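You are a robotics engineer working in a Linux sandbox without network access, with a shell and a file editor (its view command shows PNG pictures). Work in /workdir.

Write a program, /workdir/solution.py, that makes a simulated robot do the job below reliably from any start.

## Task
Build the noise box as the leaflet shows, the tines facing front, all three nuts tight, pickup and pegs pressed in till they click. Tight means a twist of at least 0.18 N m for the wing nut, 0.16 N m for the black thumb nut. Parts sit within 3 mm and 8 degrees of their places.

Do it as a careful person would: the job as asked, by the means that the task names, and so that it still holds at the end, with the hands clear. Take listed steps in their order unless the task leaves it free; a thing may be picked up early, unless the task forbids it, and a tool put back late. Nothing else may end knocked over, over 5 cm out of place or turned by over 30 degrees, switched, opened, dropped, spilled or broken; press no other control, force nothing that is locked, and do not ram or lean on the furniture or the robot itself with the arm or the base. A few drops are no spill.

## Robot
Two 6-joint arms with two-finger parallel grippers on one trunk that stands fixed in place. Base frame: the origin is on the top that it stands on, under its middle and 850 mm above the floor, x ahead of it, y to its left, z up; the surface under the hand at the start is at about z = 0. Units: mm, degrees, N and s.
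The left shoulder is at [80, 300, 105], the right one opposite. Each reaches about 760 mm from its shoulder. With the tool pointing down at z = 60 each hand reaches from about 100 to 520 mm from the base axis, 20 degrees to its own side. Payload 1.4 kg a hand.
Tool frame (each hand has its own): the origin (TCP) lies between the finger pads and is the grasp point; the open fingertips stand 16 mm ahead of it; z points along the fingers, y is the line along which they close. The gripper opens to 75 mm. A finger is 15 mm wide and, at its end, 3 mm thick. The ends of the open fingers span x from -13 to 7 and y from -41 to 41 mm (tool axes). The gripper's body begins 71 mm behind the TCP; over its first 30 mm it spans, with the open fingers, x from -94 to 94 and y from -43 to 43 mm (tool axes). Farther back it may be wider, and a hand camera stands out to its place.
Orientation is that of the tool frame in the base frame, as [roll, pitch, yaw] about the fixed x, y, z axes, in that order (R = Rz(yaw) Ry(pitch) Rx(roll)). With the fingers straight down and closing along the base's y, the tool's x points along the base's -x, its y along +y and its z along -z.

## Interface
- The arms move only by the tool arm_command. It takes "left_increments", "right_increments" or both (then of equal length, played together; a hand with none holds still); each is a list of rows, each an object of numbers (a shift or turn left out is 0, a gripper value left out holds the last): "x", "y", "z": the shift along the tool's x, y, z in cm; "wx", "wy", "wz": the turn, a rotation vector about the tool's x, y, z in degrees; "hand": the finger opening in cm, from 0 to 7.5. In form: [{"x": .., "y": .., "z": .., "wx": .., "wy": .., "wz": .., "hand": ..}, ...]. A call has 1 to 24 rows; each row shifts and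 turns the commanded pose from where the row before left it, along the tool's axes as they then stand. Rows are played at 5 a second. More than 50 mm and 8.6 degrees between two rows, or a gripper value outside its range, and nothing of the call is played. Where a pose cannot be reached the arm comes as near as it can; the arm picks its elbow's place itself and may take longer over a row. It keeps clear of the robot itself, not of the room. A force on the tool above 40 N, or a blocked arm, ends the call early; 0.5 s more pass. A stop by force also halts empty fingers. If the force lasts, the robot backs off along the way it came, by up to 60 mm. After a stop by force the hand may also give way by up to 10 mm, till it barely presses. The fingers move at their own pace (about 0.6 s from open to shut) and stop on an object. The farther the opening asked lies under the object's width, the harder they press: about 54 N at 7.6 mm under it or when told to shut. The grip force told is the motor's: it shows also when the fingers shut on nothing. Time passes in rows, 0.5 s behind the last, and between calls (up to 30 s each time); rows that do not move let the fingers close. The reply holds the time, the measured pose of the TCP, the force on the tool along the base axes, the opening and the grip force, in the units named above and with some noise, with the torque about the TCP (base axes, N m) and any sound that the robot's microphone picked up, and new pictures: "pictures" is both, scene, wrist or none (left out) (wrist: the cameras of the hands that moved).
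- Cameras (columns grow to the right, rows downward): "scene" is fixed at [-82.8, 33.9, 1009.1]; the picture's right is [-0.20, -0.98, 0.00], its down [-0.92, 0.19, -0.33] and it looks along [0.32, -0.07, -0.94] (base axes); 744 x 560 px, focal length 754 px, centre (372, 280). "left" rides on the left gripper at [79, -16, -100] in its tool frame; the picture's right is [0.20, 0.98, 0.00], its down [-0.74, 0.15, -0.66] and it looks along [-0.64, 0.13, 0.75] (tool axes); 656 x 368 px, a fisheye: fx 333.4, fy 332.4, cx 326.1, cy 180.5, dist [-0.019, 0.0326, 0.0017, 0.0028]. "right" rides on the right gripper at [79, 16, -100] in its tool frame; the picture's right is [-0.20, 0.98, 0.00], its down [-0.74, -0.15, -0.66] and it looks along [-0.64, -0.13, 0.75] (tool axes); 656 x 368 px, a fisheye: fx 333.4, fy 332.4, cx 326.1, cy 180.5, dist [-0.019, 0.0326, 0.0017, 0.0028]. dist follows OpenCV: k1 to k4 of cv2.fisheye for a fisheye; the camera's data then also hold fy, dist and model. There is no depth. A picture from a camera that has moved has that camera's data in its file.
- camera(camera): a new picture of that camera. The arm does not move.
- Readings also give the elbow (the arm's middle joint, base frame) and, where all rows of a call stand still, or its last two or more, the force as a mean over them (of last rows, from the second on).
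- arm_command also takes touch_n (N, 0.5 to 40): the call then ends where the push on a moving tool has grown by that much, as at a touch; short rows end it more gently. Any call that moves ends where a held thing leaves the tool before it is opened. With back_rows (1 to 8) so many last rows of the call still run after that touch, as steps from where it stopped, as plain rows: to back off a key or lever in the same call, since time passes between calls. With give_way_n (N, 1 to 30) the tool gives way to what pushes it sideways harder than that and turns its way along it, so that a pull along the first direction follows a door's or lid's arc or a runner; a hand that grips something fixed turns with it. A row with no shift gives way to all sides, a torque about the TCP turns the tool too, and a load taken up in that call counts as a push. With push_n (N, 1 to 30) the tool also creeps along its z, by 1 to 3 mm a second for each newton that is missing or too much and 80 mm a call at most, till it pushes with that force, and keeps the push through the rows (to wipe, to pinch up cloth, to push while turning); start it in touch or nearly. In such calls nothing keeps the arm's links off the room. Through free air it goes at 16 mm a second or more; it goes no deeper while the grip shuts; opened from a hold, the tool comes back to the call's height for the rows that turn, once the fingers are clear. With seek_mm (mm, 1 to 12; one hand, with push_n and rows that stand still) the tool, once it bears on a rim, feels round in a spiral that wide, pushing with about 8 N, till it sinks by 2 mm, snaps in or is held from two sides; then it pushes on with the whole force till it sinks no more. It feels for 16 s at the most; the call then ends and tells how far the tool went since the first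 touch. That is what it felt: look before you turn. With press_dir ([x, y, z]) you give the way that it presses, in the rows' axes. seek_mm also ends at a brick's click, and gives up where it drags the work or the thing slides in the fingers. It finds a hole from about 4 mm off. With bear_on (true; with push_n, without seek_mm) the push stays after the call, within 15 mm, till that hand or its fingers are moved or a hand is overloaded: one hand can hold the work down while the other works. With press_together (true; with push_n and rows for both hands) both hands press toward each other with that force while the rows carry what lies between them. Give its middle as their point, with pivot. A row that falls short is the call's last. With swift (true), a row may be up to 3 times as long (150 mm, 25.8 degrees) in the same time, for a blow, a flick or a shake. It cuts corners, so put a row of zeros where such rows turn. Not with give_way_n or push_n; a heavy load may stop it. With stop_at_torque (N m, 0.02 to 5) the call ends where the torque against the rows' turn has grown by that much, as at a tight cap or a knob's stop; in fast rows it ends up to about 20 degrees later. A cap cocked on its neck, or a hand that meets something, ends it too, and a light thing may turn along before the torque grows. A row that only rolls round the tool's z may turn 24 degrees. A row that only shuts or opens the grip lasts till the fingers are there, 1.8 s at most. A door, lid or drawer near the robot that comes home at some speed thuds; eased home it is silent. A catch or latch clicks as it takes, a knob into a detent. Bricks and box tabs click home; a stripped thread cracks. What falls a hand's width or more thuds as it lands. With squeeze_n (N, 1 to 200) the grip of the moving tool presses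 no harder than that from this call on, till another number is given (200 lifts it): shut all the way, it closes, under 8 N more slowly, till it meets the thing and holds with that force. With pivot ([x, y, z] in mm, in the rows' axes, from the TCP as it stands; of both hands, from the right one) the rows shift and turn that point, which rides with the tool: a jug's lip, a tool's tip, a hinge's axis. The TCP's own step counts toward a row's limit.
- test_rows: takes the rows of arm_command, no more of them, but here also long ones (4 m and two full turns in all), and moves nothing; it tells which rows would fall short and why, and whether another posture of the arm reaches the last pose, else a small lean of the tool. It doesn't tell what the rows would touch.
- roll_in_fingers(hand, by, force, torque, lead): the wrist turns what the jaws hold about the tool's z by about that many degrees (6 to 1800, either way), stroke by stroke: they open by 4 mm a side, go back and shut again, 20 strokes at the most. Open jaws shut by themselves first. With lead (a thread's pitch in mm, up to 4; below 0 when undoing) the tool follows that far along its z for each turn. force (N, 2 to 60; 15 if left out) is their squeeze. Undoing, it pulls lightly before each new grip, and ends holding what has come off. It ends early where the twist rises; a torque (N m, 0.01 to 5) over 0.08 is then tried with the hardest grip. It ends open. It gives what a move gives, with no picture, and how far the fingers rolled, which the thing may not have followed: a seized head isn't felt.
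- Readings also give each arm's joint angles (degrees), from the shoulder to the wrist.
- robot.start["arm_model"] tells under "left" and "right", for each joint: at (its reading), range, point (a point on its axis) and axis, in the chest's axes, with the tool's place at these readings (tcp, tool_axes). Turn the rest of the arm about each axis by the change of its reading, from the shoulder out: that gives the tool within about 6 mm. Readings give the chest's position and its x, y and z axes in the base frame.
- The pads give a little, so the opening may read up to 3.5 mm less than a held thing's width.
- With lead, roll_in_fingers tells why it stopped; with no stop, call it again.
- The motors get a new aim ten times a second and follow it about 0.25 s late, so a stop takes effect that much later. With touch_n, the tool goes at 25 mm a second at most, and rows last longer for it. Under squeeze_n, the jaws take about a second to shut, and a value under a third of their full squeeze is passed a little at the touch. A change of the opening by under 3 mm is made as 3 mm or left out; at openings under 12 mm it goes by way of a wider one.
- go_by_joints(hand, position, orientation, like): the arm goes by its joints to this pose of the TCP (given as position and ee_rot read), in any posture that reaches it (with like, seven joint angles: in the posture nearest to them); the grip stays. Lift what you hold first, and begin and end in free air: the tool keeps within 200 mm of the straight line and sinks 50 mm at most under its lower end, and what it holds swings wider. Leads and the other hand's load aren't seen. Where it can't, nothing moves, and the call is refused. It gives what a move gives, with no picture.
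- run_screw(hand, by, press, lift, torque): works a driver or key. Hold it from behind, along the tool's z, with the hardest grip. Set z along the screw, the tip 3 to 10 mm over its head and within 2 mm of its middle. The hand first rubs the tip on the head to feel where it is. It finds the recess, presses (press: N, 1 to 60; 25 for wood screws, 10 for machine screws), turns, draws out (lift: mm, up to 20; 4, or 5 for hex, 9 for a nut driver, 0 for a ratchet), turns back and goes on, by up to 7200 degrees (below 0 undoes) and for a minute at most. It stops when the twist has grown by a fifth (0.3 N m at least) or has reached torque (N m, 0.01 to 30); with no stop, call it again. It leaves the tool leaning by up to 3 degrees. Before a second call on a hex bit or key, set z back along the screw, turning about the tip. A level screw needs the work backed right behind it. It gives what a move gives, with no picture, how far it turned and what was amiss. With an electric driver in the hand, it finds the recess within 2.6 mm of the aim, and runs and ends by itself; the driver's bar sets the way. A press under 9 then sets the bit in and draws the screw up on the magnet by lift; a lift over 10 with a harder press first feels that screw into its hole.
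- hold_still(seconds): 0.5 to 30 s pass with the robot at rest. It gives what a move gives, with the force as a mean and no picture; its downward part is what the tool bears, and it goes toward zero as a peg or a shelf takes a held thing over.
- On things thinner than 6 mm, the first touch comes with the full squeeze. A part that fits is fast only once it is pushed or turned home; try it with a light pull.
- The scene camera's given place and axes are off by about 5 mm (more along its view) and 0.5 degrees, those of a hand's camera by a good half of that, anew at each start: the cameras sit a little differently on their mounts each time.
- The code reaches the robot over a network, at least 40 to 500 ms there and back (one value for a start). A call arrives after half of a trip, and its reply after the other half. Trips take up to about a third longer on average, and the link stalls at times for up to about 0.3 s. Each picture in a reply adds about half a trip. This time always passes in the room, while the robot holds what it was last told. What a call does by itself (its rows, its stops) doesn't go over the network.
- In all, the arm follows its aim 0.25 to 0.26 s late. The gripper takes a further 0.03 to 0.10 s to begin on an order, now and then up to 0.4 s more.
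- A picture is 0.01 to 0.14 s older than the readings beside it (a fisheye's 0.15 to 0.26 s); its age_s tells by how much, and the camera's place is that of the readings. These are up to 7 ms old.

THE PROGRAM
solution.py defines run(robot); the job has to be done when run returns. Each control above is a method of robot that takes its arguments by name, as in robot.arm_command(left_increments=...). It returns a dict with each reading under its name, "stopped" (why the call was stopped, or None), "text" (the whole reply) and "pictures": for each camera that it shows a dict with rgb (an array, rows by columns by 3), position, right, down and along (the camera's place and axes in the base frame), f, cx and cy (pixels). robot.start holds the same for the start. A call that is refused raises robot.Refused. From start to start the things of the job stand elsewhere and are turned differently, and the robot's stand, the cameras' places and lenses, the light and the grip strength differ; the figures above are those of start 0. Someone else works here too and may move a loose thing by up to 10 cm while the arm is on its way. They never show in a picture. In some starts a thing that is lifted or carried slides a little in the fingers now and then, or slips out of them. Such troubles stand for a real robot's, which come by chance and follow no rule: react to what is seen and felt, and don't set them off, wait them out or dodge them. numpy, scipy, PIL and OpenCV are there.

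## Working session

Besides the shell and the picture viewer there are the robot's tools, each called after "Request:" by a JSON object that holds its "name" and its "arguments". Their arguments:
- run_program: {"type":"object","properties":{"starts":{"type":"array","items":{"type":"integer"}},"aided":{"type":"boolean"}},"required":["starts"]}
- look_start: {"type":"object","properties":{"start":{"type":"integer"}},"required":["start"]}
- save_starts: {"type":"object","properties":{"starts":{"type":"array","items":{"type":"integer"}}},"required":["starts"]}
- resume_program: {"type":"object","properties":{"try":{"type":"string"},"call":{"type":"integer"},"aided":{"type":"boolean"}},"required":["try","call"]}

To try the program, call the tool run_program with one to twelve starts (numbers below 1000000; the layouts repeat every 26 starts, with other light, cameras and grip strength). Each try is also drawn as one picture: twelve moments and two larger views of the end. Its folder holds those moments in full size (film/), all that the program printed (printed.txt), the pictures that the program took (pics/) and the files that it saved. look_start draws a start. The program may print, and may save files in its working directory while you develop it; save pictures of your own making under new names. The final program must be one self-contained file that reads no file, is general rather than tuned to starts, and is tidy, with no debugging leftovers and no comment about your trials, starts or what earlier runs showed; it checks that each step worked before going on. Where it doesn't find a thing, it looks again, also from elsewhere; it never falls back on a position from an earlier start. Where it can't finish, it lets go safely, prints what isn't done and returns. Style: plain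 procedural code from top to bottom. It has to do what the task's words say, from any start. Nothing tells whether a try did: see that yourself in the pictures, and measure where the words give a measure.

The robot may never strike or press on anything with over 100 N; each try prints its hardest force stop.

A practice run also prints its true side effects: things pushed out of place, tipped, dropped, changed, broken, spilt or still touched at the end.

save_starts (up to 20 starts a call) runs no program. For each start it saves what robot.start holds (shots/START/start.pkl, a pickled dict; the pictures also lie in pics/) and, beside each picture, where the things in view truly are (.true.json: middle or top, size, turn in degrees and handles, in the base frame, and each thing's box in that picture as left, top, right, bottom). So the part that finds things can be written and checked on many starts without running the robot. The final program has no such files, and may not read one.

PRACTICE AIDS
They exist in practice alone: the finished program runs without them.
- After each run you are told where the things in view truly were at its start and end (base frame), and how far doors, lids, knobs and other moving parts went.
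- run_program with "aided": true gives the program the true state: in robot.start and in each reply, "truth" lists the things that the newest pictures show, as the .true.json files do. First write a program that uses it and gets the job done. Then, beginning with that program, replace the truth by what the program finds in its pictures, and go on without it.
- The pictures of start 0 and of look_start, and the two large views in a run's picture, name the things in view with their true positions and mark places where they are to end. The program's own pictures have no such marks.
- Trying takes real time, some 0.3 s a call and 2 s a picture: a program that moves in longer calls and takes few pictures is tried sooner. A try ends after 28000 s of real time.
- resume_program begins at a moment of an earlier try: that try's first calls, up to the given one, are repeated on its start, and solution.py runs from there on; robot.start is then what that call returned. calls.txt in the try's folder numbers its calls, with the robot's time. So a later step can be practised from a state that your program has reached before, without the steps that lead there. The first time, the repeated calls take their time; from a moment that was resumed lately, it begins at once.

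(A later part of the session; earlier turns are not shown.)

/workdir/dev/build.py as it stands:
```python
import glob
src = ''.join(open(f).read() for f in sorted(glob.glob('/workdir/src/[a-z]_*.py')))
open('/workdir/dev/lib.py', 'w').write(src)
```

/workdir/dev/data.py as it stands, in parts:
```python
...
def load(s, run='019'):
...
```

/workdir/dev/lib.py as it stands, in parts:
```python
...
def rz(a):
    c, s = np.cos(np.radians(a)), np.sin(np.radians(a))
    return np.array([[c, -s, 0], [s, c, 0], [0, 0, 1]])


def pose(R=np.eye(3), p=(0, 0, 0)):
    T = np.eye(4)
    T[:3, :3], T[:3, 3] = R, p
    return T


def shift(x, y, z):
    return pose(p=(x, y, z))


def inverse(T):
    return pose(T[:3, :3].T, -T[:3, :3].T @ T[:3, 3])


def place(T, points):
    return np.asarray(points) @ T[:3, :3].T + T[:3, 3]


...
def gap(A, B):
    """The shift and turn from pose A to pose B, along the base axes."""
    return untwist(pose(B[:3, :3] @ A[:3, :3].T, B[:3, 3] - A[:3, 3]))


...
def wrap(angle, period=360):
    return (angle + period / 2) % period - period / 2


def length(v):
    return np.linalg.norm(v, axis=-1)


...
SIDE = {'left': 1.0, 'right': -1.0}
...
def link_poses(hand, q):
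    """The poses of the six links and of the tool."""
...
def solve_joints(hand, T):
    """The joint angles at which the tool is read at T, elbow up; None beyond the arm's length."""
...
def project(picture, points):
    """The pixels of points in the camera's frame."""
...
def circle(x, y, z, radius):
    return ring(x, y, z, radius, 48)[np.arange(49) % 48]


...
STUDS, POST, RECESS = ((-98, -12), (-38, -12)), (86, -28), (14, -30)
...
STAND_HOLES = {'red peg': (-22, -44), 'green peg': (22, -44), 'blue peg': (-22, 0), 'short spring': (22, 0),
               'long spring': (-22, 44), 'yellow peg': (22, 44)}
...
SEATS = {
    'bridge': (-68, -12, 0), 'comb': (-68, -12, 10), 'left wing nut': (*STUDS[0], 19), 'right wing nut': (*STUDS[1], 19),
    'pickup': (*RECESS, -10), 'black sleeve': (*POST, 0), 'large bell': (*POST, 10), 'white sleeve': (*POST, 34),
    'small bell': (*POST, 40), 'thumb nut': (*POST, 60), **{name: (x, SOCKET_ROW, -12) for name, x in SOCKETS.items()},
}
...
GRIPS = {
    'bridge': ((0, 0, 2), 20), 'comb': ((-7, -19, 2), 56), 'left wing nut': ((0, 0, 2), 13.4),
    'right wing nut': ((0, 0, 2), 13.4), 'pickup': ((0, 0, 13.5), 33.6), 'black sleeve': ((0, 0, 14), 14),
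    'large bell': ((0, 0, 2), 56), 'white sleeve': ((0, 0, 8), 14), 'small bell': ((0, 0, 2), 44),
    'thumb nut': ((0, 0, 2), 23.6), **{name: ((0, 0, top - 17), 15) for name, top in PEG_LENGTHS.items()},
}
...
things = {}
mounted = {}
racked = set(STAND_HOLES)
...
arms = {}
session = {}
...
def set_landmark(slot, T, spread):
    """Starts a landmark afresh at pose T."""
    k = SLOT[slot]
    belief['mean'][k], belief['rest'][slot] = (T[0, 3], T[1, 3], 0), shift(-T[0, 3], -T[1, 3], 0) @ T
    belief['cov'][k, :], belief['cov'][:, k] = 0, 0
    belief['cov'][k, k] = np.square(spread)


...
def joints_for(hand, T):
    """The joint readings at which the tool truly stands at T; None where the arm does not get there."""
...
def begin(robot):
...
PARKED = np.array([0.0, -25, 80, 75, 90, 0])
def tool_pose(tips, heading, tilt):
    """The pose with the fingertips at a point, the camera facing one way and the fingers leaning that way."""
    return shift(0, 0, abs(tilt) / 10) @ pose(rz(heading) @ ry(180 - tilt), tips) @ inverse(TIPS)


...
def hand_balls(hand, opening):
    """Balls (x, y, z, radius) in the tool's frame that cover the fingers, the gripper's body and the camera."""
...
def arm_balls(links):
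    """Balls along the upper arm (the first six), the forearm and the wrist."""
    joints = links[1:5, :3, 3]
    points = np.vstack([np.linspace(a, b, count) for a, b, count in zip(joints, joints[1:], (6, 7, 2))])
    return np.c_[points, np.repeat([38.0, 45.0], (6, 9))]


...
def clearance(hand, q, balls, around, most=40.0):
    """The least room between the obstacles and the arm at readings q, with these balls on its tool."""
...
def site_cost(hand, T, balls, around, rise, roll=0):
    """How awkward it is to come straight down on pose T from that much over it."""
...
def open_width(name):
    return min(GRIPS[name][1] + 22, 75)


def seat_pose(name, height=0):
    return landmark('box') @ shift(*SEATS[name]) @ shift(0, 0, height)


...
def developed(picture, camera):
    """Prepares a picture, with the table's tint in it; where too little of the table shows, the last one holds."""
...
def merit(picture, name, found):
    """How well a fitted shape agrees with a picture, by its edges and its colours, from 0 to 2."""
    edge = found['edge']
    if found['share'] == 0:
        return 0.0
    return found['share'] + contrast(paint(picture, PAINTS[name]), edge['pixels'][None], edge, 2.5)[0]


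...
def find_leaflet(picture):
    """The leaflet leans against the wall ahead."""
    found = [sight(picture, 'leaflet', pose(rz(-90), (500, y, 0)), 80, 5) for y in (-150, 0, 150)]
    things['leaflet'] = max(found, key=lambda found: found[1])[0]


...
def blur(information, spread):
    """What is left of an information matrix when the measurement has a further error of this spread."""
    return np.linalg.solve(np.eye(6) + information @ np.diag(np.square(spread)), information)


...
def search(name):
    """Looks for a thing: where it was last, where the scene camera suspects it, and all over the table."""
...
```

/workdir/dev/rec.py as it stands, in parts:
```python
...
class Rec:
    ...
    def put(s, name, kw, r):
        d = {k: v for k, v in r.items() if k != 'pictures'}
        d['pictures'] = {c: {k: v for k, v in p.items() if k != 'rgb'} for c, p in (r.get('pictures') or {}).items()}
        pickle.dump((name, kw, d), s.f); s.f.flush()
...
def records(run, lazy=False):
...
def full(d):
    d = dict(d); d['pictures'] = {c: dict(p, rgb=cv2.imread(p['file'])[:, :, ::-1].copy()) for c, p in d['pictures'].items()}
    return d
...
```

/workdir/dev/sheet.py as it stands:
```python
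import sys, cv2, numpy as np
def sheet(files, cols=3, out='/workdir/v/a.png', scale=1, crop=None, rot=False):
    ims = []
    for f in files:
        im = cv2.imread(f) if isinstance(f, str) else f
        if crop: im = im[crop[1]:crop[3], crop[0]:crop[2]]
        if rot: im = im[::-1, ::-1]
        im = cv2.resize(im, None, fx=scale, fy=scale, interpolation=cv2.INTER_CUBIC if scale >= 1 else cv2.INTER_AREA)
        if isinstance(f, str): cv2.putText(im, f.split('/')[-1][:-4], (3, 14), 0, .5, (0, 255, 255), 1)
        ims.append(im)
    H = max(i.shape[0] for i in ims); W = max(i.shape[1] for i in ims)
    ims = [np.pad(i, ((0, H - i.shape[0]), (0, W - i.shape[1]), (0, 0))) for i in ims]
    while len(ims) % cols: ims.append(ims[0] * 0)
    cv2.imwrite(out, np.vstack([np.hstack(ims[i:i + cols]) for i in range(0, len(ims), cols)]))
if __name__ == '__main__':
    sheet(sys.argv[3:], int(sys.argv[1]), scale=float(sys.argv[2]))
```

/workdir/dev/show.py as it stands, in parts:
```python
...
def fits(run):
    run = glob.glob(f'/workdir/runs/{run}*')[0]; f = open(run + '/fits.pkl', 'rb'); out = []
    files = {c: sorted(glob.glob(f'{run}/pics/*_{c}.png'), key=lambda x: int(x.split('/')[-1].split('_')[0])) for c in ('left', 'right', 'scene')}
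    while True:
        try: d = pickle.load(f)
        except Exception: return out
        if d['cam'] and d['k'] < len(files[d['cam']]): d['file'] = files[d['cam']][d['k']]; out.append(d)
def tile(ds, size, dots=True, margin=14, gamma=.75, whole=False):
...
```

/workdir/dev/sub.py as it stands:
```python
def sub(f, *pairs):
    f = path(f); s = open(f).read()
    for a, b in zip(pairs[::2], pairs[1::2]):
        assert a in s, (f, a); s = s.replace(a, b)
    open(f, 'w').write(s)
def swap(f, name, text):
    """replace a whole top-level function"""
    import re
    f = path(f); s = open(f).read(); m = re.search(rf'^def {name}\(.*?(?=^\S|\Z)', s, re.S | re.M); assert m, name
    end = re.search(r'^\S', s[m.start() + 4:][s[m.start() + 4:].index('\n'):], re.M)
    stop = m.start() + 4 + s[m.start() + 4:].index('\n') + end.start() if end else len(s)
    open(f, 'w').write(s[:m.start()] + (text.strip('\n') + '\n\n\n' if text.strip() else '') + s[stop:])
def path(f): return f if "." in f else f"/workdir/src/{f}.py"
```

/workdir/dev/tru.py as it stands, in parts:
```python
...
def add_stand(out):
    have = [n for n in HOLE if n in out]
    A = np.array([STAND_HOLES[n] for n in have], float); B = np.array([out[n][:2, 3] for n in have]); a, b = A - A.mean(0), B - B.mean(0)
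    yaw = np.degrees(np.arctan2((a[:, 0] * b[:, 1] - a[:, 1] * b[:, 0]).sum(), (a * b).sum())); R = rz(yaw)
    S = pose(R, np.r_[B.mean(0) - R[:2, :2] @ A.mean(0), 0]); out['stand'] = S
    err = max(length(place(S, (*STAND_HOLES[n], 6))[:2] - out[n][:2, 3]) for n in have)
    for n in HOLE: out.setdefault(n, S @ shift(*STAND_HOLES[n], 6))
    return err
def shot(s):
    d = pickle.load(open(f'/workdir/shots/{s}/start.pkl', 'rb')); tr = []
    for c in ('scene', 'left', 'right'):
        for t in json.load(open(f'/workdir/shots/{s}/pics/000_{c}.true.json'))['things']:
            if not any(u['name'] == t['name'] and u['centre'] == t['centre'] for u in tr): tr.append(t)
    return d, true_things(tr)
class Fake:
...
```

View /workdir/v/a.png

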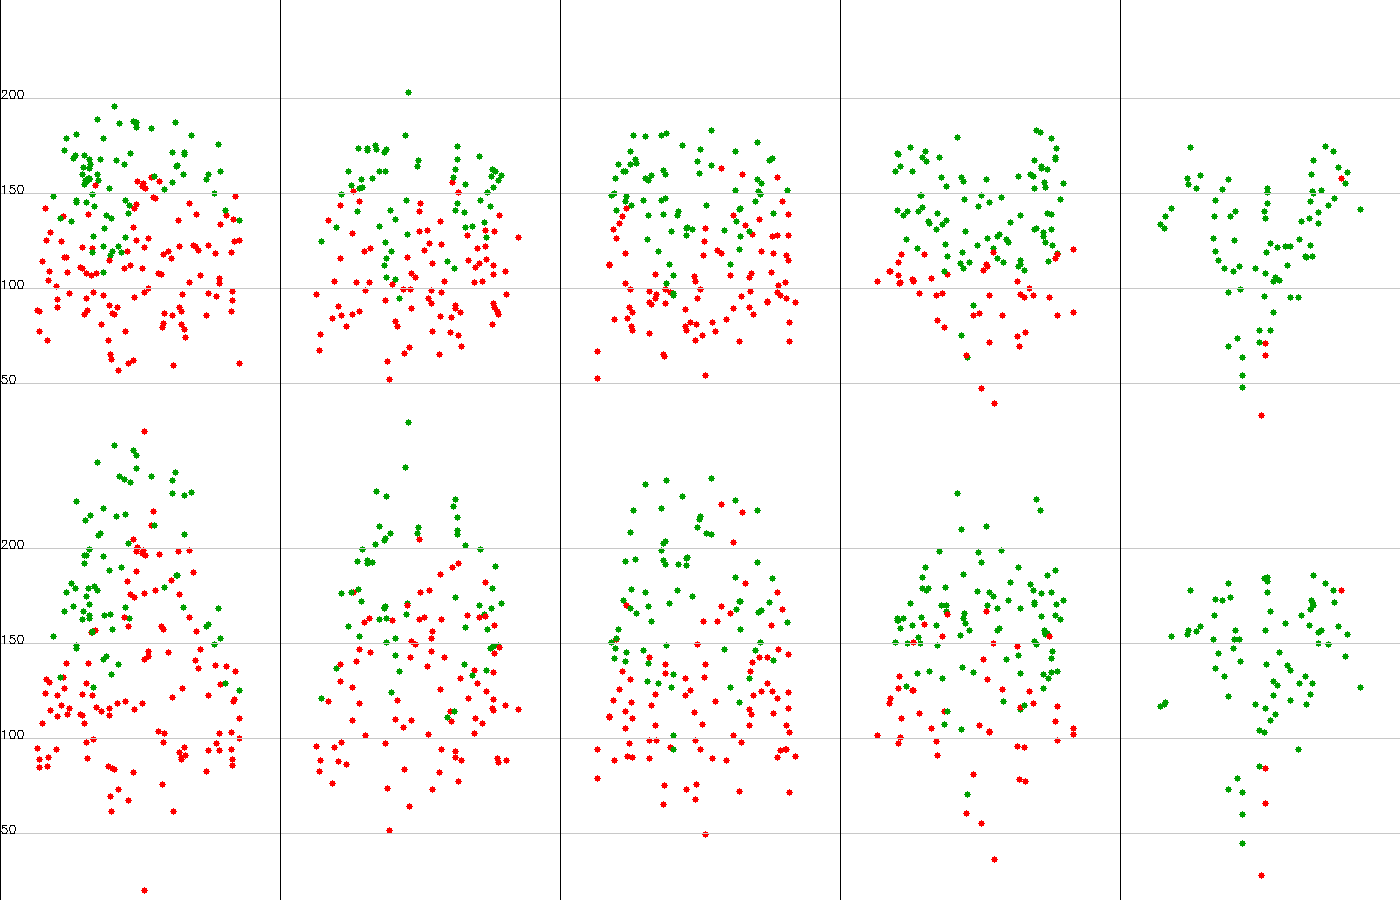

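```bash
cd /workdir/dev; cat > b3.py <<'E'
from tru import *
from scipy.optimize import least_squares
D = [d for d in pickle.load(open('/workdir/runs/023_start3/body.pkl','rb')) if 'row 3' not in d[-1]]
ok = np.array(['every row' in d[-1] for d in D]); L = np.array([link_poses('right', d[5]) for d in D])
def room(x, nt):
    tb = x[:4 * nt].reshape(-1, 4); bb = x[4 * nt:].reshape(-1, 4)
    P = np.einsum('nij,kj->nki', L[:, 6, :3, :3], tb[:, :3]) + L[:, 6, None, :3, 3]
    B = np.stack([np.einsum('nij,j->ni', L[:, k, :3, :3], b[:3]) + L[:, k, :3, 3] for b, k in zip(bb, LINK)], 1)
    return (length(P[:, :, None] - B[:, None]) - tb[:, 3][None, :, None] - bb[:, 3][None, None]).reshape(len(L), -1)
LINK = (0, 0, 1)
tb = [(79, 16, -106, 30), (-44, 0, -100, 55), (-44, 45, -86, 25), (-44, -45, -86, 25), (0, 0, -20, 25)]; bb = [(0, 0, 40, 50), (20, 0, 105, 50), (0, 0, 80, 38)]
x0 = np.r_[np.ravel(tb), np.ravel(bb)].astype(float); nt = len(tb); x = x0
for soft in (8, 4, 2):
    def res(x):
        r = room(x, nt); r = -2 * np.log(np.exp(-r / 2).sum(1)); return np.r_[np.sqrt(np.logaddexp(0, -np.where(ok, r, -r) / soft)), (x - x0) / 40]
    x = least_squares(res, x).x; r = room(x, nt).min(1)
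    print(soft, 'wrong', ((r > 0) != ok).sum(), 'worst fail', np.sort(r[~ok])[-6:], 'worst ok', np.sort(r[ok])[:6])
print(x.reshape(-1, 4).round()); print(np.bincount(room(x, nt).argmin(1)[np.abs(r) < 10], minlength=15).reshape(nt, -1))
E
python3 b3.py
```

```text
8 wrong 52 worst fail [16.45 17.25 17.82 20.81 22.14 23.19] worst ok [-11.76 -11.22  -9.92  -8.33  -7.26  -6.19]
4 wrong 47 worst fail [ 8.28 11.69 15.61 17.68 18.1  18.75] worst ok [-12.    -6.82  -6.29  -5.76  -4.61  -4.07]
2 wrong 43 worst fail [ 8.04  8.08 14.41 16.1  16.66 18.61] worst ok [-13.09  -6.62  -3.67  -3.23  -2.86  -2.6 ]
[[  71.    1. -112.   33.]
 [ -52.   -1.  -93.   70.]
 [ -10.   37.  -83.   38.]
 [ -11.  -91.  -96.    8.]
 [  -6.  -54.  -20.   21.]
 [ -15.  -10.   56.   67.]
 [  50.  -17.  124.   15.]
 [ -25.  -53.   72.   65.]]
[[ 5 29 42]
 [ 2 33  0]
 [ 0 36  0]
 [ 0 23  1]
 [22 17  2]]
```

```bash
cd /workdir/dev; cat >> b3.py <<'E'
for i in np.argsort(-np.abs(r) * ((r > 0) != ok))[:22]:
    d = D[i]; m = re.search(r'short by ([\d.]+) mm', d[-1]); print(ok[i], f'{r[i]:.0f}', 'az %.0f r %.0f z %.0f rel %.0f tilt %.0f' % (d[0], d[1], d[2], wrap(d[3] - d[0]), d[4]), d[5].round(), m and m.group(1))
im = np.full((900, 1400, 3), 255, np.uint8)
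pts = [(79, 16, -100), (0, 0, -86), (-44, 0, -120)]
for i, d in enumerate(D):
    for j, p in enumerate(pts):
        P = place(L[i, 6], p); Q = place(inverse(L[i, 0]), P); col = (0, 160, 0) if ok[i] else (0, 0, 255)
        cv2.circle(im, (int(j * 460 + 60 + Q[0] * 1.6), int(225 - Q[1] * 1.6)), 3, col, -1)
        cv2.circle(im, (int(j * 460 + 60 + np.hypot(Q[0], Q[1]) * 1.6), int(950 - Q[2] * 1.8)), 3, col, -1)
cv2.imwrite('../v/a.png', im)
E
python3 b3.py | tail -22
```

```text
False 19 az 76 r 155 z 14 rel 44 tilt 0 [ 86. -14. 139.  55.  90. -34.] 97.0
False 17 az 63 r 132 z 40 rel 56 tilt -24 [ 89.  -0. 130.  72. 102. -28.] 11.0
False 16 az 70 r 162 z 40 rel 103 tilt -24 [110. -13. 140.  64. 111. -62.] 84.0
False 14 az 83 r 137 z 40 rel 29 tilt -16 [ 94.  -3. 128.  70.  95. -16.] 138.0
True -13 az 25 r 126 z 14 rel 88 tilt 0 [ 44. -29. 148.  61.  90. -69.] None
False 8 az 34 r 170 z 2 rel 128 tilt -24 [ 76. -23. 156.  50. 114. -85.] 38.0
False 8 az 58 r 138 z 2 rel 75 tilt 0 [ 74. -22. 147.  55.  90. -59.] 14.0
True -7 az 25 r 115 z 70 rel 24 tilt 0 [ 31. -26. 133.  72.  90. -17.] None
False 5 az 68 r 122 z 2 rel 66 tilt -24 [100.  -0. 140.  61. 103. -32.] 148.0
False 4 az 72 r 171 z 2 rel -59 tilt 24 [ 83. -26. 148.  49. 112.  68.] 151.0
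False 4 az 62 r 99 z 40 rel -46 tilt 0 [ 48. -31. 143.  68.  90.  32.] 4.0
True -4 az 64 r 121 z 70 rel 103 tilt -16 [107. -28. 139.  77. 104. -60.] None
False 4 az 64 r 138 z 40 rel -103 tilt 0 [ 45. -31. 143.  68.  90.  84.] 9.0
False 3 az 54 r 154 z 40 rel 110 tilt -32 [103. -12. 143.  65. 117. -56.] 12.0
True -3 az 79 r 152 z 40 rel 33 tilt 16 [ 78. -32. 142.  57.  81. -33.] None
False 3 az 61 r 144 z 14 rel -105 tilt 0 [ 43. -28. 147.  61.  90.  87.] 9.0
False 3 az 67 r 77 z 14 rel -37 tilt -16 [ 47. -14. 144.  65.  85.  16.] 12.0
True -3 az 36 r 137 z 2 rel -106 tilt 0 [ 17. -29. 151.  58.  90.  87.] None
True -3 az 72 r 136 z 40 rel -35 tilt 32 [ 93. -50. 150.  61. 116.  51.] None
False 3 az 6 r 148 z 2 rel 115 tilt -16 [ 44. -24. 152.  55. 106. -76.] 10.0
True -2 az 10 r 153 z 14 rel -131 tilt -32 [-47. -23. 157.  56.  59.  71.] None
False 2 az 24 r 107 z 2 rel 18 tilt -24 [ 33.   5. 134.  64.  94.  -8.] 6.0
```

View /workdir/v/a.png

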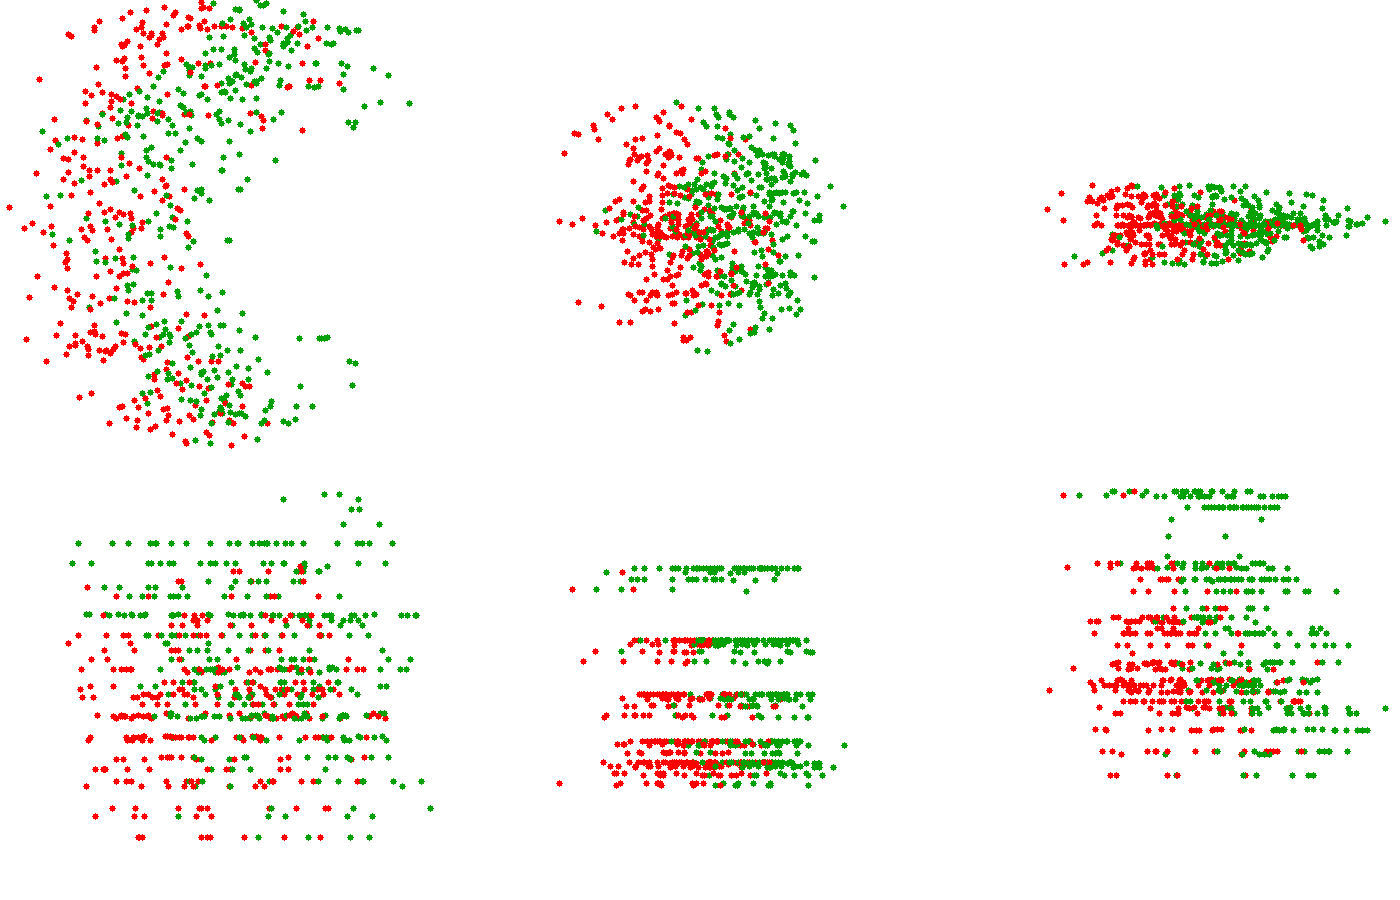

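```bash
cd /workdir/dev; cat > b4.py <<'E'
from tru import *
from scipy.optimize import least_squares
D = [d for d in pickle.load(open('/workdir/runs/023_start3/body.pkl','rb')) if 'row 3' not in d[-1]]
OKL, BL = [], []
for az, r, z, head, tilt, q, text in D:
    if 'every row' in text: OKL.append(link_poses('right', q)); continue
    s = float(re.search(r'short by ([\d.]+) mm', text).group(1))
    if s > 75 or (az > 52 and s > 35): continue
    u = np.array([150 * np.cos(np.radians(az)), 150 * np.sin(np.radians(az)), 30]); u /= length(u)
    k = solve_joints('right', shift(*(u * (s - 2))) @ link_poses('right', q)[-1]); BL.append(link_poses('right', k))
OKL, BL = np.array(OKL), np.array(BL); print(len(OKL), len(BL))
def room(x, L):
    tb = x[:4 * nt].reshape(-1, 4); bb = x[4 * nt:].reshape(-1, 4)
    P = np.einsum('nij,kj->nki', L[:, 6, :3, :3], tb[:, :3]) + L[:, 6, None, :3, 3]
    B = np.stack([np.einsum('nij,j->ni', L[:, k, :3, :3], b[:3]) + L[:, k, :3, 3] if k >= 0 else np.tile(b[:3] + (60, -300, 0), (len(L), 1)) for b, k in zip(bb, LINK)], 1)
    return (length(P[:, :, None] - B[:, None]) - tb[:, 3][None, :, None] - bb[:, 3][None, None]).reshape(len(L), -1)
LINK = (-1, 0, 0, 0, 1)
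tb = [(79, 16, -106, 30), (40, 12, -125, 25), (-44, 0, -110, 45), (-20, 45, -86, 25), (-20, -45, -86, 25), (-70, 45, -86, 25), (-70, -45, -86, 25), (0, 45, -40, 20), (0, -45, -40, 20), (0, 40, 10, 10), (0, -40, 10, 10)]
bb = [(0, 0, 20, 50), (0, 0, 60, 45), (20, 20, 105, 40), (20, -20, 105, 40), (0, 0, 70, 38)]
x0 = np.r_[np.ravel(tb), np.ravel(bb)].astype(float); nt = len(tb); x = x0
def soft(r, w): m = r.min(1); return m - w * np.log(np.exp(-(r - m[:, None]) / w).sum(1))
for w in (4, 2, .5):
    x = least_squares(lambda x: np.r_[soft(room(x, BL), w), np.minimum(soft(room(x, OKL), w), 0), (x - x0) / 6], x, loss='soft_l1', f_scale=2).x
    b, o = room(x, BL).min(1), room(x, OKL).min(1); print(w, 'boundary pct', np.percentile(b, (1, 5, 25, 50, 75, 95, 99)), 'ok worst', np.sort(o)[:6])
print(x.reshape(-1, 4).round()); print(np.bincount(room(x, BL).argmin(1), minlength=nt * len(bb)).reshape(nt, -1))
E
python3 b4.py
```

```text
369 241
4 boundary pct [-4.1  -2.14 -0.19  0.8   2.08  5.3  12.89] ok worst [-0.72 -0.71 -0.57 -0.15  0.06  0.12]
2 boundary pct [-4.67 -2.45 -0.79  0.28  1.32  3.64 13.13] ok worst [-1.54 -1.17 -1.02 -0.74 -0.72 -0.47]
0.5 boundary pct [-4.73 -2.9  -0.92  0.05  1.04  3.29 13.14] ok worst [-1.68 -1.29 -0.93 -0.92 -0.88 -0.86]
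[[  86.   20. -104.   17.]
 [  45.    9. -128.   24.]
 [ -43.   -1. -112.   46.]
 [ -43.   29.  -64.   39.]
 [  -6.  -50.  -69.   19.]
 [ -86.   63.  -64.    8.]
 [ -71.  -50.  -66.   19.]
 [  -5.   40.  -60.   27.]
 [   3.  -52.  -43.   10.]
 [  -3.   38.   -4.   16.]
 [  -5.  -38.  -11.   17.]
 [  12.   75.   45.   29.]
 [  -3.   -1.   60.   42.]
 [  14.   24.   91.   37.]
 [  24.    2.  105.   40.]
 [  -4.   -3.   39.   43.]]
[[ 3  0  6 25 36]
 [ 0  0  0  1  1]
 [ 0  0  0  2  0]
 [ 8  0  0 14  0]
 [ 0  0  3 34  0]
 [ 8  0  0  5  0]
 [ 0  0  0 15  0]
 [ 4  0  0 25  0]
 [ 4  0  0 10  0]
 [12  0  0  5  0]
 [ 7  0  2 11  0]]
```

```bash
cd /workdir/dev; sed -n '1,/^OKL, BL = np.array/p' b4.py > b5.py; cat >> b5.py <<'E'
HB = hand_balls('right', 75)
def room(x, L):
    tb = HB.copy(); tb[-1] = x[:4]; bb = x[4:].reshape(-1, 4)
    P = np.einsum('nij,kj->nki', L[:, 6, :3, :3], tb[:, :3]) + L[:, 6, None, :3, 3]
    B = np.stack([np.einsum('nij,j->ni', L[:, k, :3, :3], b[:3]) + L[:, k, :3, 3] if k >= 0 else np.tile(b[:3] + (60, -300, 0), (len(L), 1)) for b, k in zip(bb, LINK)], 1)
    return (length(P[:, :, None] - B[:, None]) - tb[:, 3][None, :, None] - bb[:, 3][None, None]).min(1)
LINK = (-1, -1, -1, 0, 0, 1)
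bb = [(0, 0, 20, 50), (10, 70, 30, 40), (10, 90, 0, 40), (20, 20, 100, 45), (20, -20, 100, 45), (0, 0, 50, 43)]
x0 = np.r_[79, 16, -106, 26, np.ravel(bb)].astype(float); x = x0
def soft(r, w): m = r.min(1); return m - w * np.log(np.exp(-(r - m[:, None]) / w).sum(1))
for w in (3, .5):
    x = least_squares(lambda x: np.r_[soft(room(x, BL), w), np.minimum(soft(room(x, OKL), w), 0), (x - x0) / 6], x, loss='soft_l1', f_scale=2, max_nfev=25).x
    b, o = room(x, BL).min(1), room(x, OKL).min(1); print(w, 'boundary pct', np.percentile(b, (1, 5, 25, 50, 75, 95, 99)), 'ok worst', np.sort(o)[:6])
print(x.reshape(-1, 4).round()); print(np.bincount(room(x, BL).argmin(1)))
E
python3 b5.py
```

```text
369 241
3 boundary pct [-7.86 -3.04 -0.77  0.29  1.31  3.39 10.14] ok worst [-6.58 -4.67 -2.08 -1.49 -0.7  -0.62]
0.5 boundary pct [-7.9  -3.13 -0.97  0.1   1.09  2.7  10.13] ok worst [-8.89 -4.83 -2.12 -2.1  -1.47 -1.38]
[[  86.   18. -105.   16.]
 [  -4.  -75.   23.   48.]
 [  13.   75.   40.   33.]
 [   5.   86.   -2.   32.]
 [   5.   23.   95.   39.]
 [  23.    1.  102.   43.]
 [  -1.   -6.   39.   43.]]
[  2  46   2   4 149  38]
```

```bash
cd /workdir/dev; cat > m1.py <<'E'
from show import *
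from tru import *
from rec import records
ims = []
for run, ns in (('022_start3', (29, 31, 51, 63, 91, 147)), ('022_start6', (31, 58))):
    F = [d for d in fits(run) if d['name'] == 'box' and not d['quiet']]; R = records(run)
    for n in ns:
        d = min(F, key=lambda d: abs(d['n'] - n)); pic = R[0][2]['pictures'][d['cam']]
        im = cv2.imread(d['file']); c = project(pic, place(d['pose'], (*POST, 62))); k = 8; o = np.round(c - 22)
        im = cv2.warpAffine(im, np.array([[k, 0, (0.5 - o[0]) * k - .5], [0, k, (0.5 - o[1]) * k - .5]]), (352, 352), flags=cv2.INTER_CUBIC)
        for z in (50, 55, 60, 65, 70, 75):
            u = (project(pic, place(d['pose'], (*POST, z))) - o + .5) * k - .5; cv2.circle(im, tuple(u.round().astype(int).tolist()), 2, (0, 0, 255), -1); cv2.putText(im, str(z), tuple((u + (30, 4)).astype(int).tolist()), 0, .4, (0, 255, 255))
        ims.append(im)
sheet(ims, 4)
E
python3 m1.py
```

```text
(no output)
```

View /workdir/v/a.png

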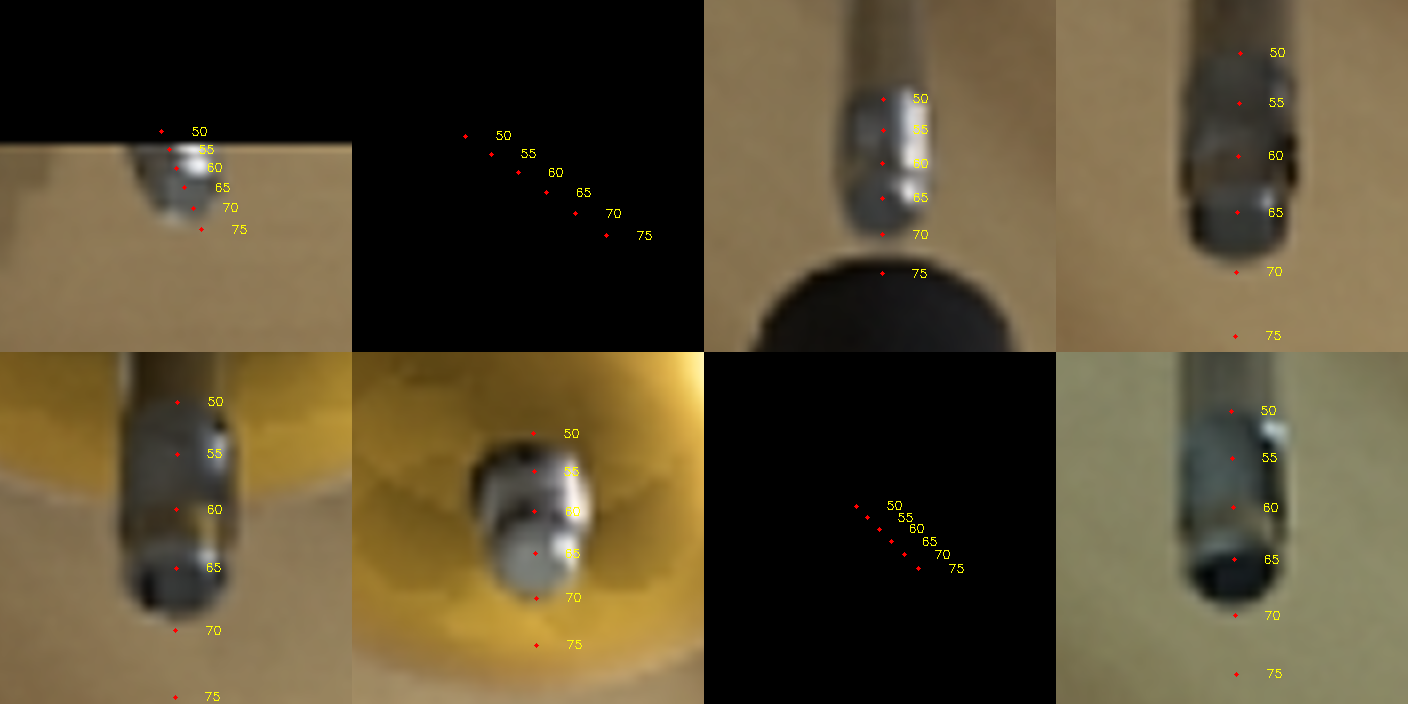

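```bash
cd /workdir; cat > /tmp/e.py <<'E'
import sys; sys.path.insert(0,'/workdir/dev')
from sub import sub, swap
sub('c_parts', "43.0, 27.5, 75.5", "43.0, 27.5, 67.0", "(*POST, 10)", "(*POST, 9)", "(*POST, 34)", "(*POST, 33)", "(*POST, 40)", "(*POST, 38)", "(*POST, 60)", "(*POST, 58)",
    "{'large bell': 20, 'small bell': 16}", "{'large bell': 21, 'small bell': 17}",
    "'bridge': ((0, 0, 2), 20), 'comb': ((-7, -19, 2), 56)", "'bridge': ((0, 0, 3), 20), 'comb': ((-7, -19, 2.5), 56)",
    "'large bell': ((0, 0, 2), 56)", "'large bell': ((0, 0, 3), 56)", "'small bell': ((0, 0, 2), 44)", "'small bell': ((0, 0, 3), 44)", "'thumb nut': ((0, 0, 2), 23.6)", "'thumb nut': ((0, 0, 3), 23.6)")
sub('e_belief', "then x, y and yaw of the box and of one part.", "then x, y, z and yaw of the box and of one part.",
    "np.arange(48, 51), 'part': np.arange(51, 54)", "np.arange(48, 52), 'part': np.arange(52, 56)",
    "x, y, yaw = (belief", "x, y, z, yaw = (belief", "pose(rz(yaw), (x, y, 0))", "pose(rz(yaw), (x, y, z))", "(T[0, 3], T[1, 3], 0), shift", "(T[0, 3], T[1, 3], 0, 0), shift",
    "ARM_MEAN, np.zeros(6)]", "ARM_MEAN, np.zeros(8)]", "ARM_SPREAD, np.ones(6)]", "ARM_SPREAD, np.ones(8)]",
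    "session.update(robot=robot, clicks=0,", "session.update(robot=robot, clicks=0, tried=[],")
sub('h_finding', "(9, 9, 1.5)", "(9, 9, 0.01, 1.5)")
sub('i_seeing', "(spread ** 2, spread ** 2, (spread / 3) ** 2)", "(spread ** 2, spread ** 2, 0, (spread / 3) ** 2)",
    """    found['information'] = blur(found['information'], (0.1, 0.1, 0.15, 0.05, 0.05, 0.05) if slot == 'box' else
                                (0.15, 0.15, 1.5, 3, 3, 0.5))
""", """    error = np.diag((0.1, 0.1, 0.15, 0.05, 0.05, 0.05) if slot == 'box' else (0.15, 0.15, 0.15, 3, 3, 0.5)) ** 2
    if slot == 'part':
        depth = inverse(X)[:3, 3] * 0.15 / length(shape['points'] - shape['points'].mean(0)).mean()
        error[:3, :3] += np.outer(depth, depth)
    found['information'] = np.linalg.solve(np.eye(6) + found['information'] @ error, found['information'])
""", "return found['share'] > 0.45 and merit(picture, name, found) > (0.55 if 'spring' in name else 0.9)",
    "return found['share'] > 0.65 or found['share'] > 0.45 and merit(picture, name, found) > (0.55 if 'spring' in name else 0.9)")
swap('i_seeing', 'blur', '')
sub('g_planning', """    own_arm = arm_balls(link_poses(hand, q))
""", """    links = link_poses(hand, q)
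    own_arm = arm_balls(links)
""", """    base = np.array([(60, 300 * SIDE[hand] + y, z, radius) for y, z, radius in
                     ((0, 25, 45), (0, 60, 45), (-70, -25, 45), (70, -25, 45))])
    for mine, theirs in ((every, other_arm), (on_tool, np.vstack([own_arm[:6], base]))):
""", """    as_read = np.c_[place(links[6], balls[:, :3]), balls[:, 3]]
    for mine, theirs in ((every, other_arm), (as_read, np.vstack([own_arm[:6], base_balls(hand, links)]))):
""", """def obstacles(""", """def base_balls(hand, links):
    \"\"\"Balls that cover an arm's foot and shoulder, with the margin that the robot keeps from them.\"\"\"
    foot = np.array([(0, 0, 50, 45), (12, 75, 39, 34), (12, -75, 39, 34), (5, 86, -2, 32), (5, -86, -2, 32)])
    return np.vstack([foot + (60, 300 * SIDE[hand], 0, 0), np.r_[place(links[0], (23, 0, 102)), 43],
                      np.r_[place(links[1], (0, 0, 40)), 43]])


def obstacles(""", """            picks = {h: site_cost(hand, things[name] @ tool_pose(tips, h, tilt), wide, at_pick, 25) for h in headings}
""", """            picks = {h: things[name] @ tool_pose(tips, h, tilt) for h in headings}
            picks = {h: site_cost(hand, T, wide, at_pick, 25) + 20 * times_tried(hand, T) for h, T in picks.items()}
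""", """def plan_grip(""", """def times_tried(hand, T):
    \"\"\"How often a grip much like this one has come to nothing on the present part.\"\"\"
    return sum(side == hand and length(gap(T, other)[3:]) < 20 for side, other in session['tried'])


def plan_grip(""")
E
python3 /tmp/e.py; python3 dev/build.py; cd dev; sed -n '1,/^OKL, BL = np.array/p' b4.py > b6.py; cat >> b6.py <<'E'
HB = hand_balls('right', 75)
def room(L): 
    B = np.vstack([arm_balls(L)[:6], base_balls('right', L)]); return (cdist(place(L[6], HB[:, :3]), B[:, :3]) - HB[:, 3:] - B[:, 3]).min()
b, o = np.array([room(L) for L in BL]), np.array([room(L) for L in OKL]); print('boundary pct', np.percentile(b, (1, 5, 25, 50, 75, 95, 99)), 'ok worst', np.sort(o)[:6])
E
python3 b6.py; cat p1.py
```

```text
369 241
boundary pct [-14.44  -9.84  -3.14  -0.3    1.07   2.76   8.29] ok worst [-14.27 -11.25 -10.53 -10.31  -9.35  -9.1 ]
from tru import *
import time, sys
for s in map(int, sys.argv[1:]):
    d, T = shot(s); err = add_stand(T); begin(Fake(d)); things.clear(); mounted.clear()
    set_landmark('box', T.pop('box'), (1, 1, 1)); things.update(T); things['leaflet'], sc = find_leaflet(d)
    for h in SIDE: arms[h]['q'] = PARKED
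    print(s, 'stand err', round(err, 1), 'leaflet', things['leaflet'][:2, 3], round(sc, 2), [n for n in SEATS if n not in things]); t = time.time(); out = []
    for n in SEATS:
        if n in things:
            P = plan_grip(n); out.append(f"{n}:{P['hand'][0] + str([float(x) for x in P['info'][:3]]) if P else None}") if not P or max(P['info'][:2]) > 13 or abs(P['info'][2]) > 20 else 0; del things[n]
        mounted[n] = shift(*SEATS[n])
    print('  ', ' '.join(out).replace(', ', ','), round(time.time() - t, 1))
print(link_poses('right', PARKED)[:, :3, 3], link_poses('right', PARKED)[6, :3, 2])
```

```bash
cd /workdir/dev; cat > p1.py <<'E'
from tru import *
import time, sys
off = float(sys.argv[1])
for s in map(int, sys.argv[2:]):
    d, T = shot(s); err = add_stand(T); begin(Fake(d)); things.clear(); mounted.clear(); racked.update(STAND_HOLES)
    T = {k: shift(off, 0, 0) @ X for k, X in T.items()}
    set_landmark('box', T.pop('box'), (1, 1, 1, 1)); things.update(T); find_leaflet(developed(d['pictures']['scene'], 'scene'))
    for h in SIDE: arms[h]['q'] = PARKED
    t = time.time(); out = []
    for n in SEATS:
        if n in things:
            P = plan_grip(n)
            if P:
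                h, tips = P['hand'], GRIPS[n][0]; tilt = np.degrees(np.arccos(min(1, -P['grip'][2, 2])))
                a = clearance(h, joints_for(h, things[n] @ P['grip']), hand_balls(h, open_width(n)), obstacles(h, n, place(things[n], tips)))
                b = clearance(h, joints_for(h, seat_pose(n) @ pose(rz(P['turn'])) @ P['grip']), hand_balls(h, GRIPS[n][1] + 10), obstacles(h, n, place(seat_pose(n), tips)))
                if min(a, b) < 7 or tilt > 20: out.append(f"{n}:{h[0]} t{tilt:.0f} {a:.0f}/{b:.0f};")
            else: out.append(n + ':NONE;')
            del things[n]
        mounted[n] = shift(*SEATS[n])
    print(s, ' '.join(out), round(time.time() - t))
E
export OMP_NUM_THREADS=1; (python3 p1.py 0 0 1 2 4 5 6 10 11 12 14 17 20 21 23 25 > p1a.txt &  python3 p1.py -15 0 1 2 4 5 6 10 11 12 14 17 20 21 23 25 > p1b.txt; wait); cat p1a.txt; echo; cat p1b.txt
```

```text
0 bridge:r t24 10/9; red peg:l t24 7/40; 20
1  18
2 long spring:l t24 40/40; 16
4  14
5 red peg:l t24 9/23; long spring:l t24 38/40; 18
6 red peg:l t24 18/23; 17
10  14
11 large bell:r t32 3/40; red peg:l t32 15/40; 18
12 red peg:l t24 7/40; long spring:l t24 40/40; 15
14 red peg:l t32 14/21; 17
17 red peg:l t24 9/40; long spring:l t24 26/40; 16
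20 bridge:r t24 21/9; long spring:l t32 40/40; 19
21 large bell:r t32 9/40; red peg:l t24 7/40; long spring:l t24 40/37; 19
23  15
25 long spring:l t24 40/40; 18

0 bridge:r t24 10/9; red peg:l t24 7/23; 20
1  17
2 long spring:l t24 40/40; 17
4  16
5 large bell:r t24 20/33; red peg:l t24 9/23; long spring:l t24 29/40; 20
6 large bell:r t8 4/37; red peg:l t24 18/23; 17
10 red peg:l t24 21/25; 14
11 large bell:NONE; red peg:l t24 8/26; 19
12 red peg:l t24 5/40; long spring:l t24 34/40; 15
14 large bell:r t24 21/40; red peg:l t24 9/40; 18
17 black sleeve:r t24 15/40; red peg:l t24 9/40; 19
20 bridge:r t24 21/9; large bell:r t24 19/40; long spring:l t24 40/40; 19
21 large bell:NONE; red peg:l t24 7/40; long spring:l t24 39/37; 18
23  17
25 large bell:NONE; white sleeve:r t24 18/40; long spring:l t24 40/37; 18
```

```bash
cd /workdir/dev; cat >> b6.py <<'E'
import collections; c = collections.defaultdict(list)
for L in list(OKL) + list(BL):
    B = np.vstack([arm_balls(L)[:6], base_balls('right', L)]); M = cdist(place(L[6], HB[:, :3]), B[:, :3]) - HB[:, 3:] - B[:, 3]
    i, j = np.unravel_index(M.argmin(), M.shape)
    if M.min() < -3: c[tuple(HB[i].round().tolist()), int(j)].append(round(M.min()))
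for k, v in sorted(c.items(), key=lambda kv: -len(kv[1]))[:10]: print(k, sorted(v))
E
python3 b6.py
```

```text
369 241
boundary pct [-14.44  -9.84  -3.14  -0.3    1.07   2.76   8.29] ok worst [-14.27 -11.25 -10.53 -10.31  -9.35  -9.1 ]
((79.0, 16.0, -106.0, 26.0), 12) [-17, -16, -14, -13, -13, -12, -11, -11, -11, -11, -10, -10, -9, -8, -8, -8, -8, -7, -7, -7, -7, -7, -7, -6, -6, -5, -5, -5, -5, -5, -4, -4, -4, -3]
((79.0, 16.0, -106.0, 26.0), 11) [-10, -9, -9, -9, -9, -9, -8, -8, -8, -7, -7, -7, -6, -6, -6, -6, -5, -5, -5, -5, -4, -4, -3, -3, -3, -3, -3]
((79.0, 16.0, -106.0, 26.0), 2) [-11, -10, -9, -7, -6, -6]
((79.0, 16.0, -106.0, 26.0), 1) [-9, -7, -6, -5]
((79.0, 16.0, -106.0, 26.0), 7) [-15, -11, -9, -4]
((-63.0, -40.0, -86.0, 16.0), 11) [-7, -7]
((-80.0, 40.0, -86.0, 16.0), 7) [-9]
((7.0, -64.0, -68.0, 0.0), 11) [-3]
((79.0, 16.0, -106.0, 26.0), 8) [-12]
((-12.0, -40.0, -86.0, 16.0), 11) [-9]
```

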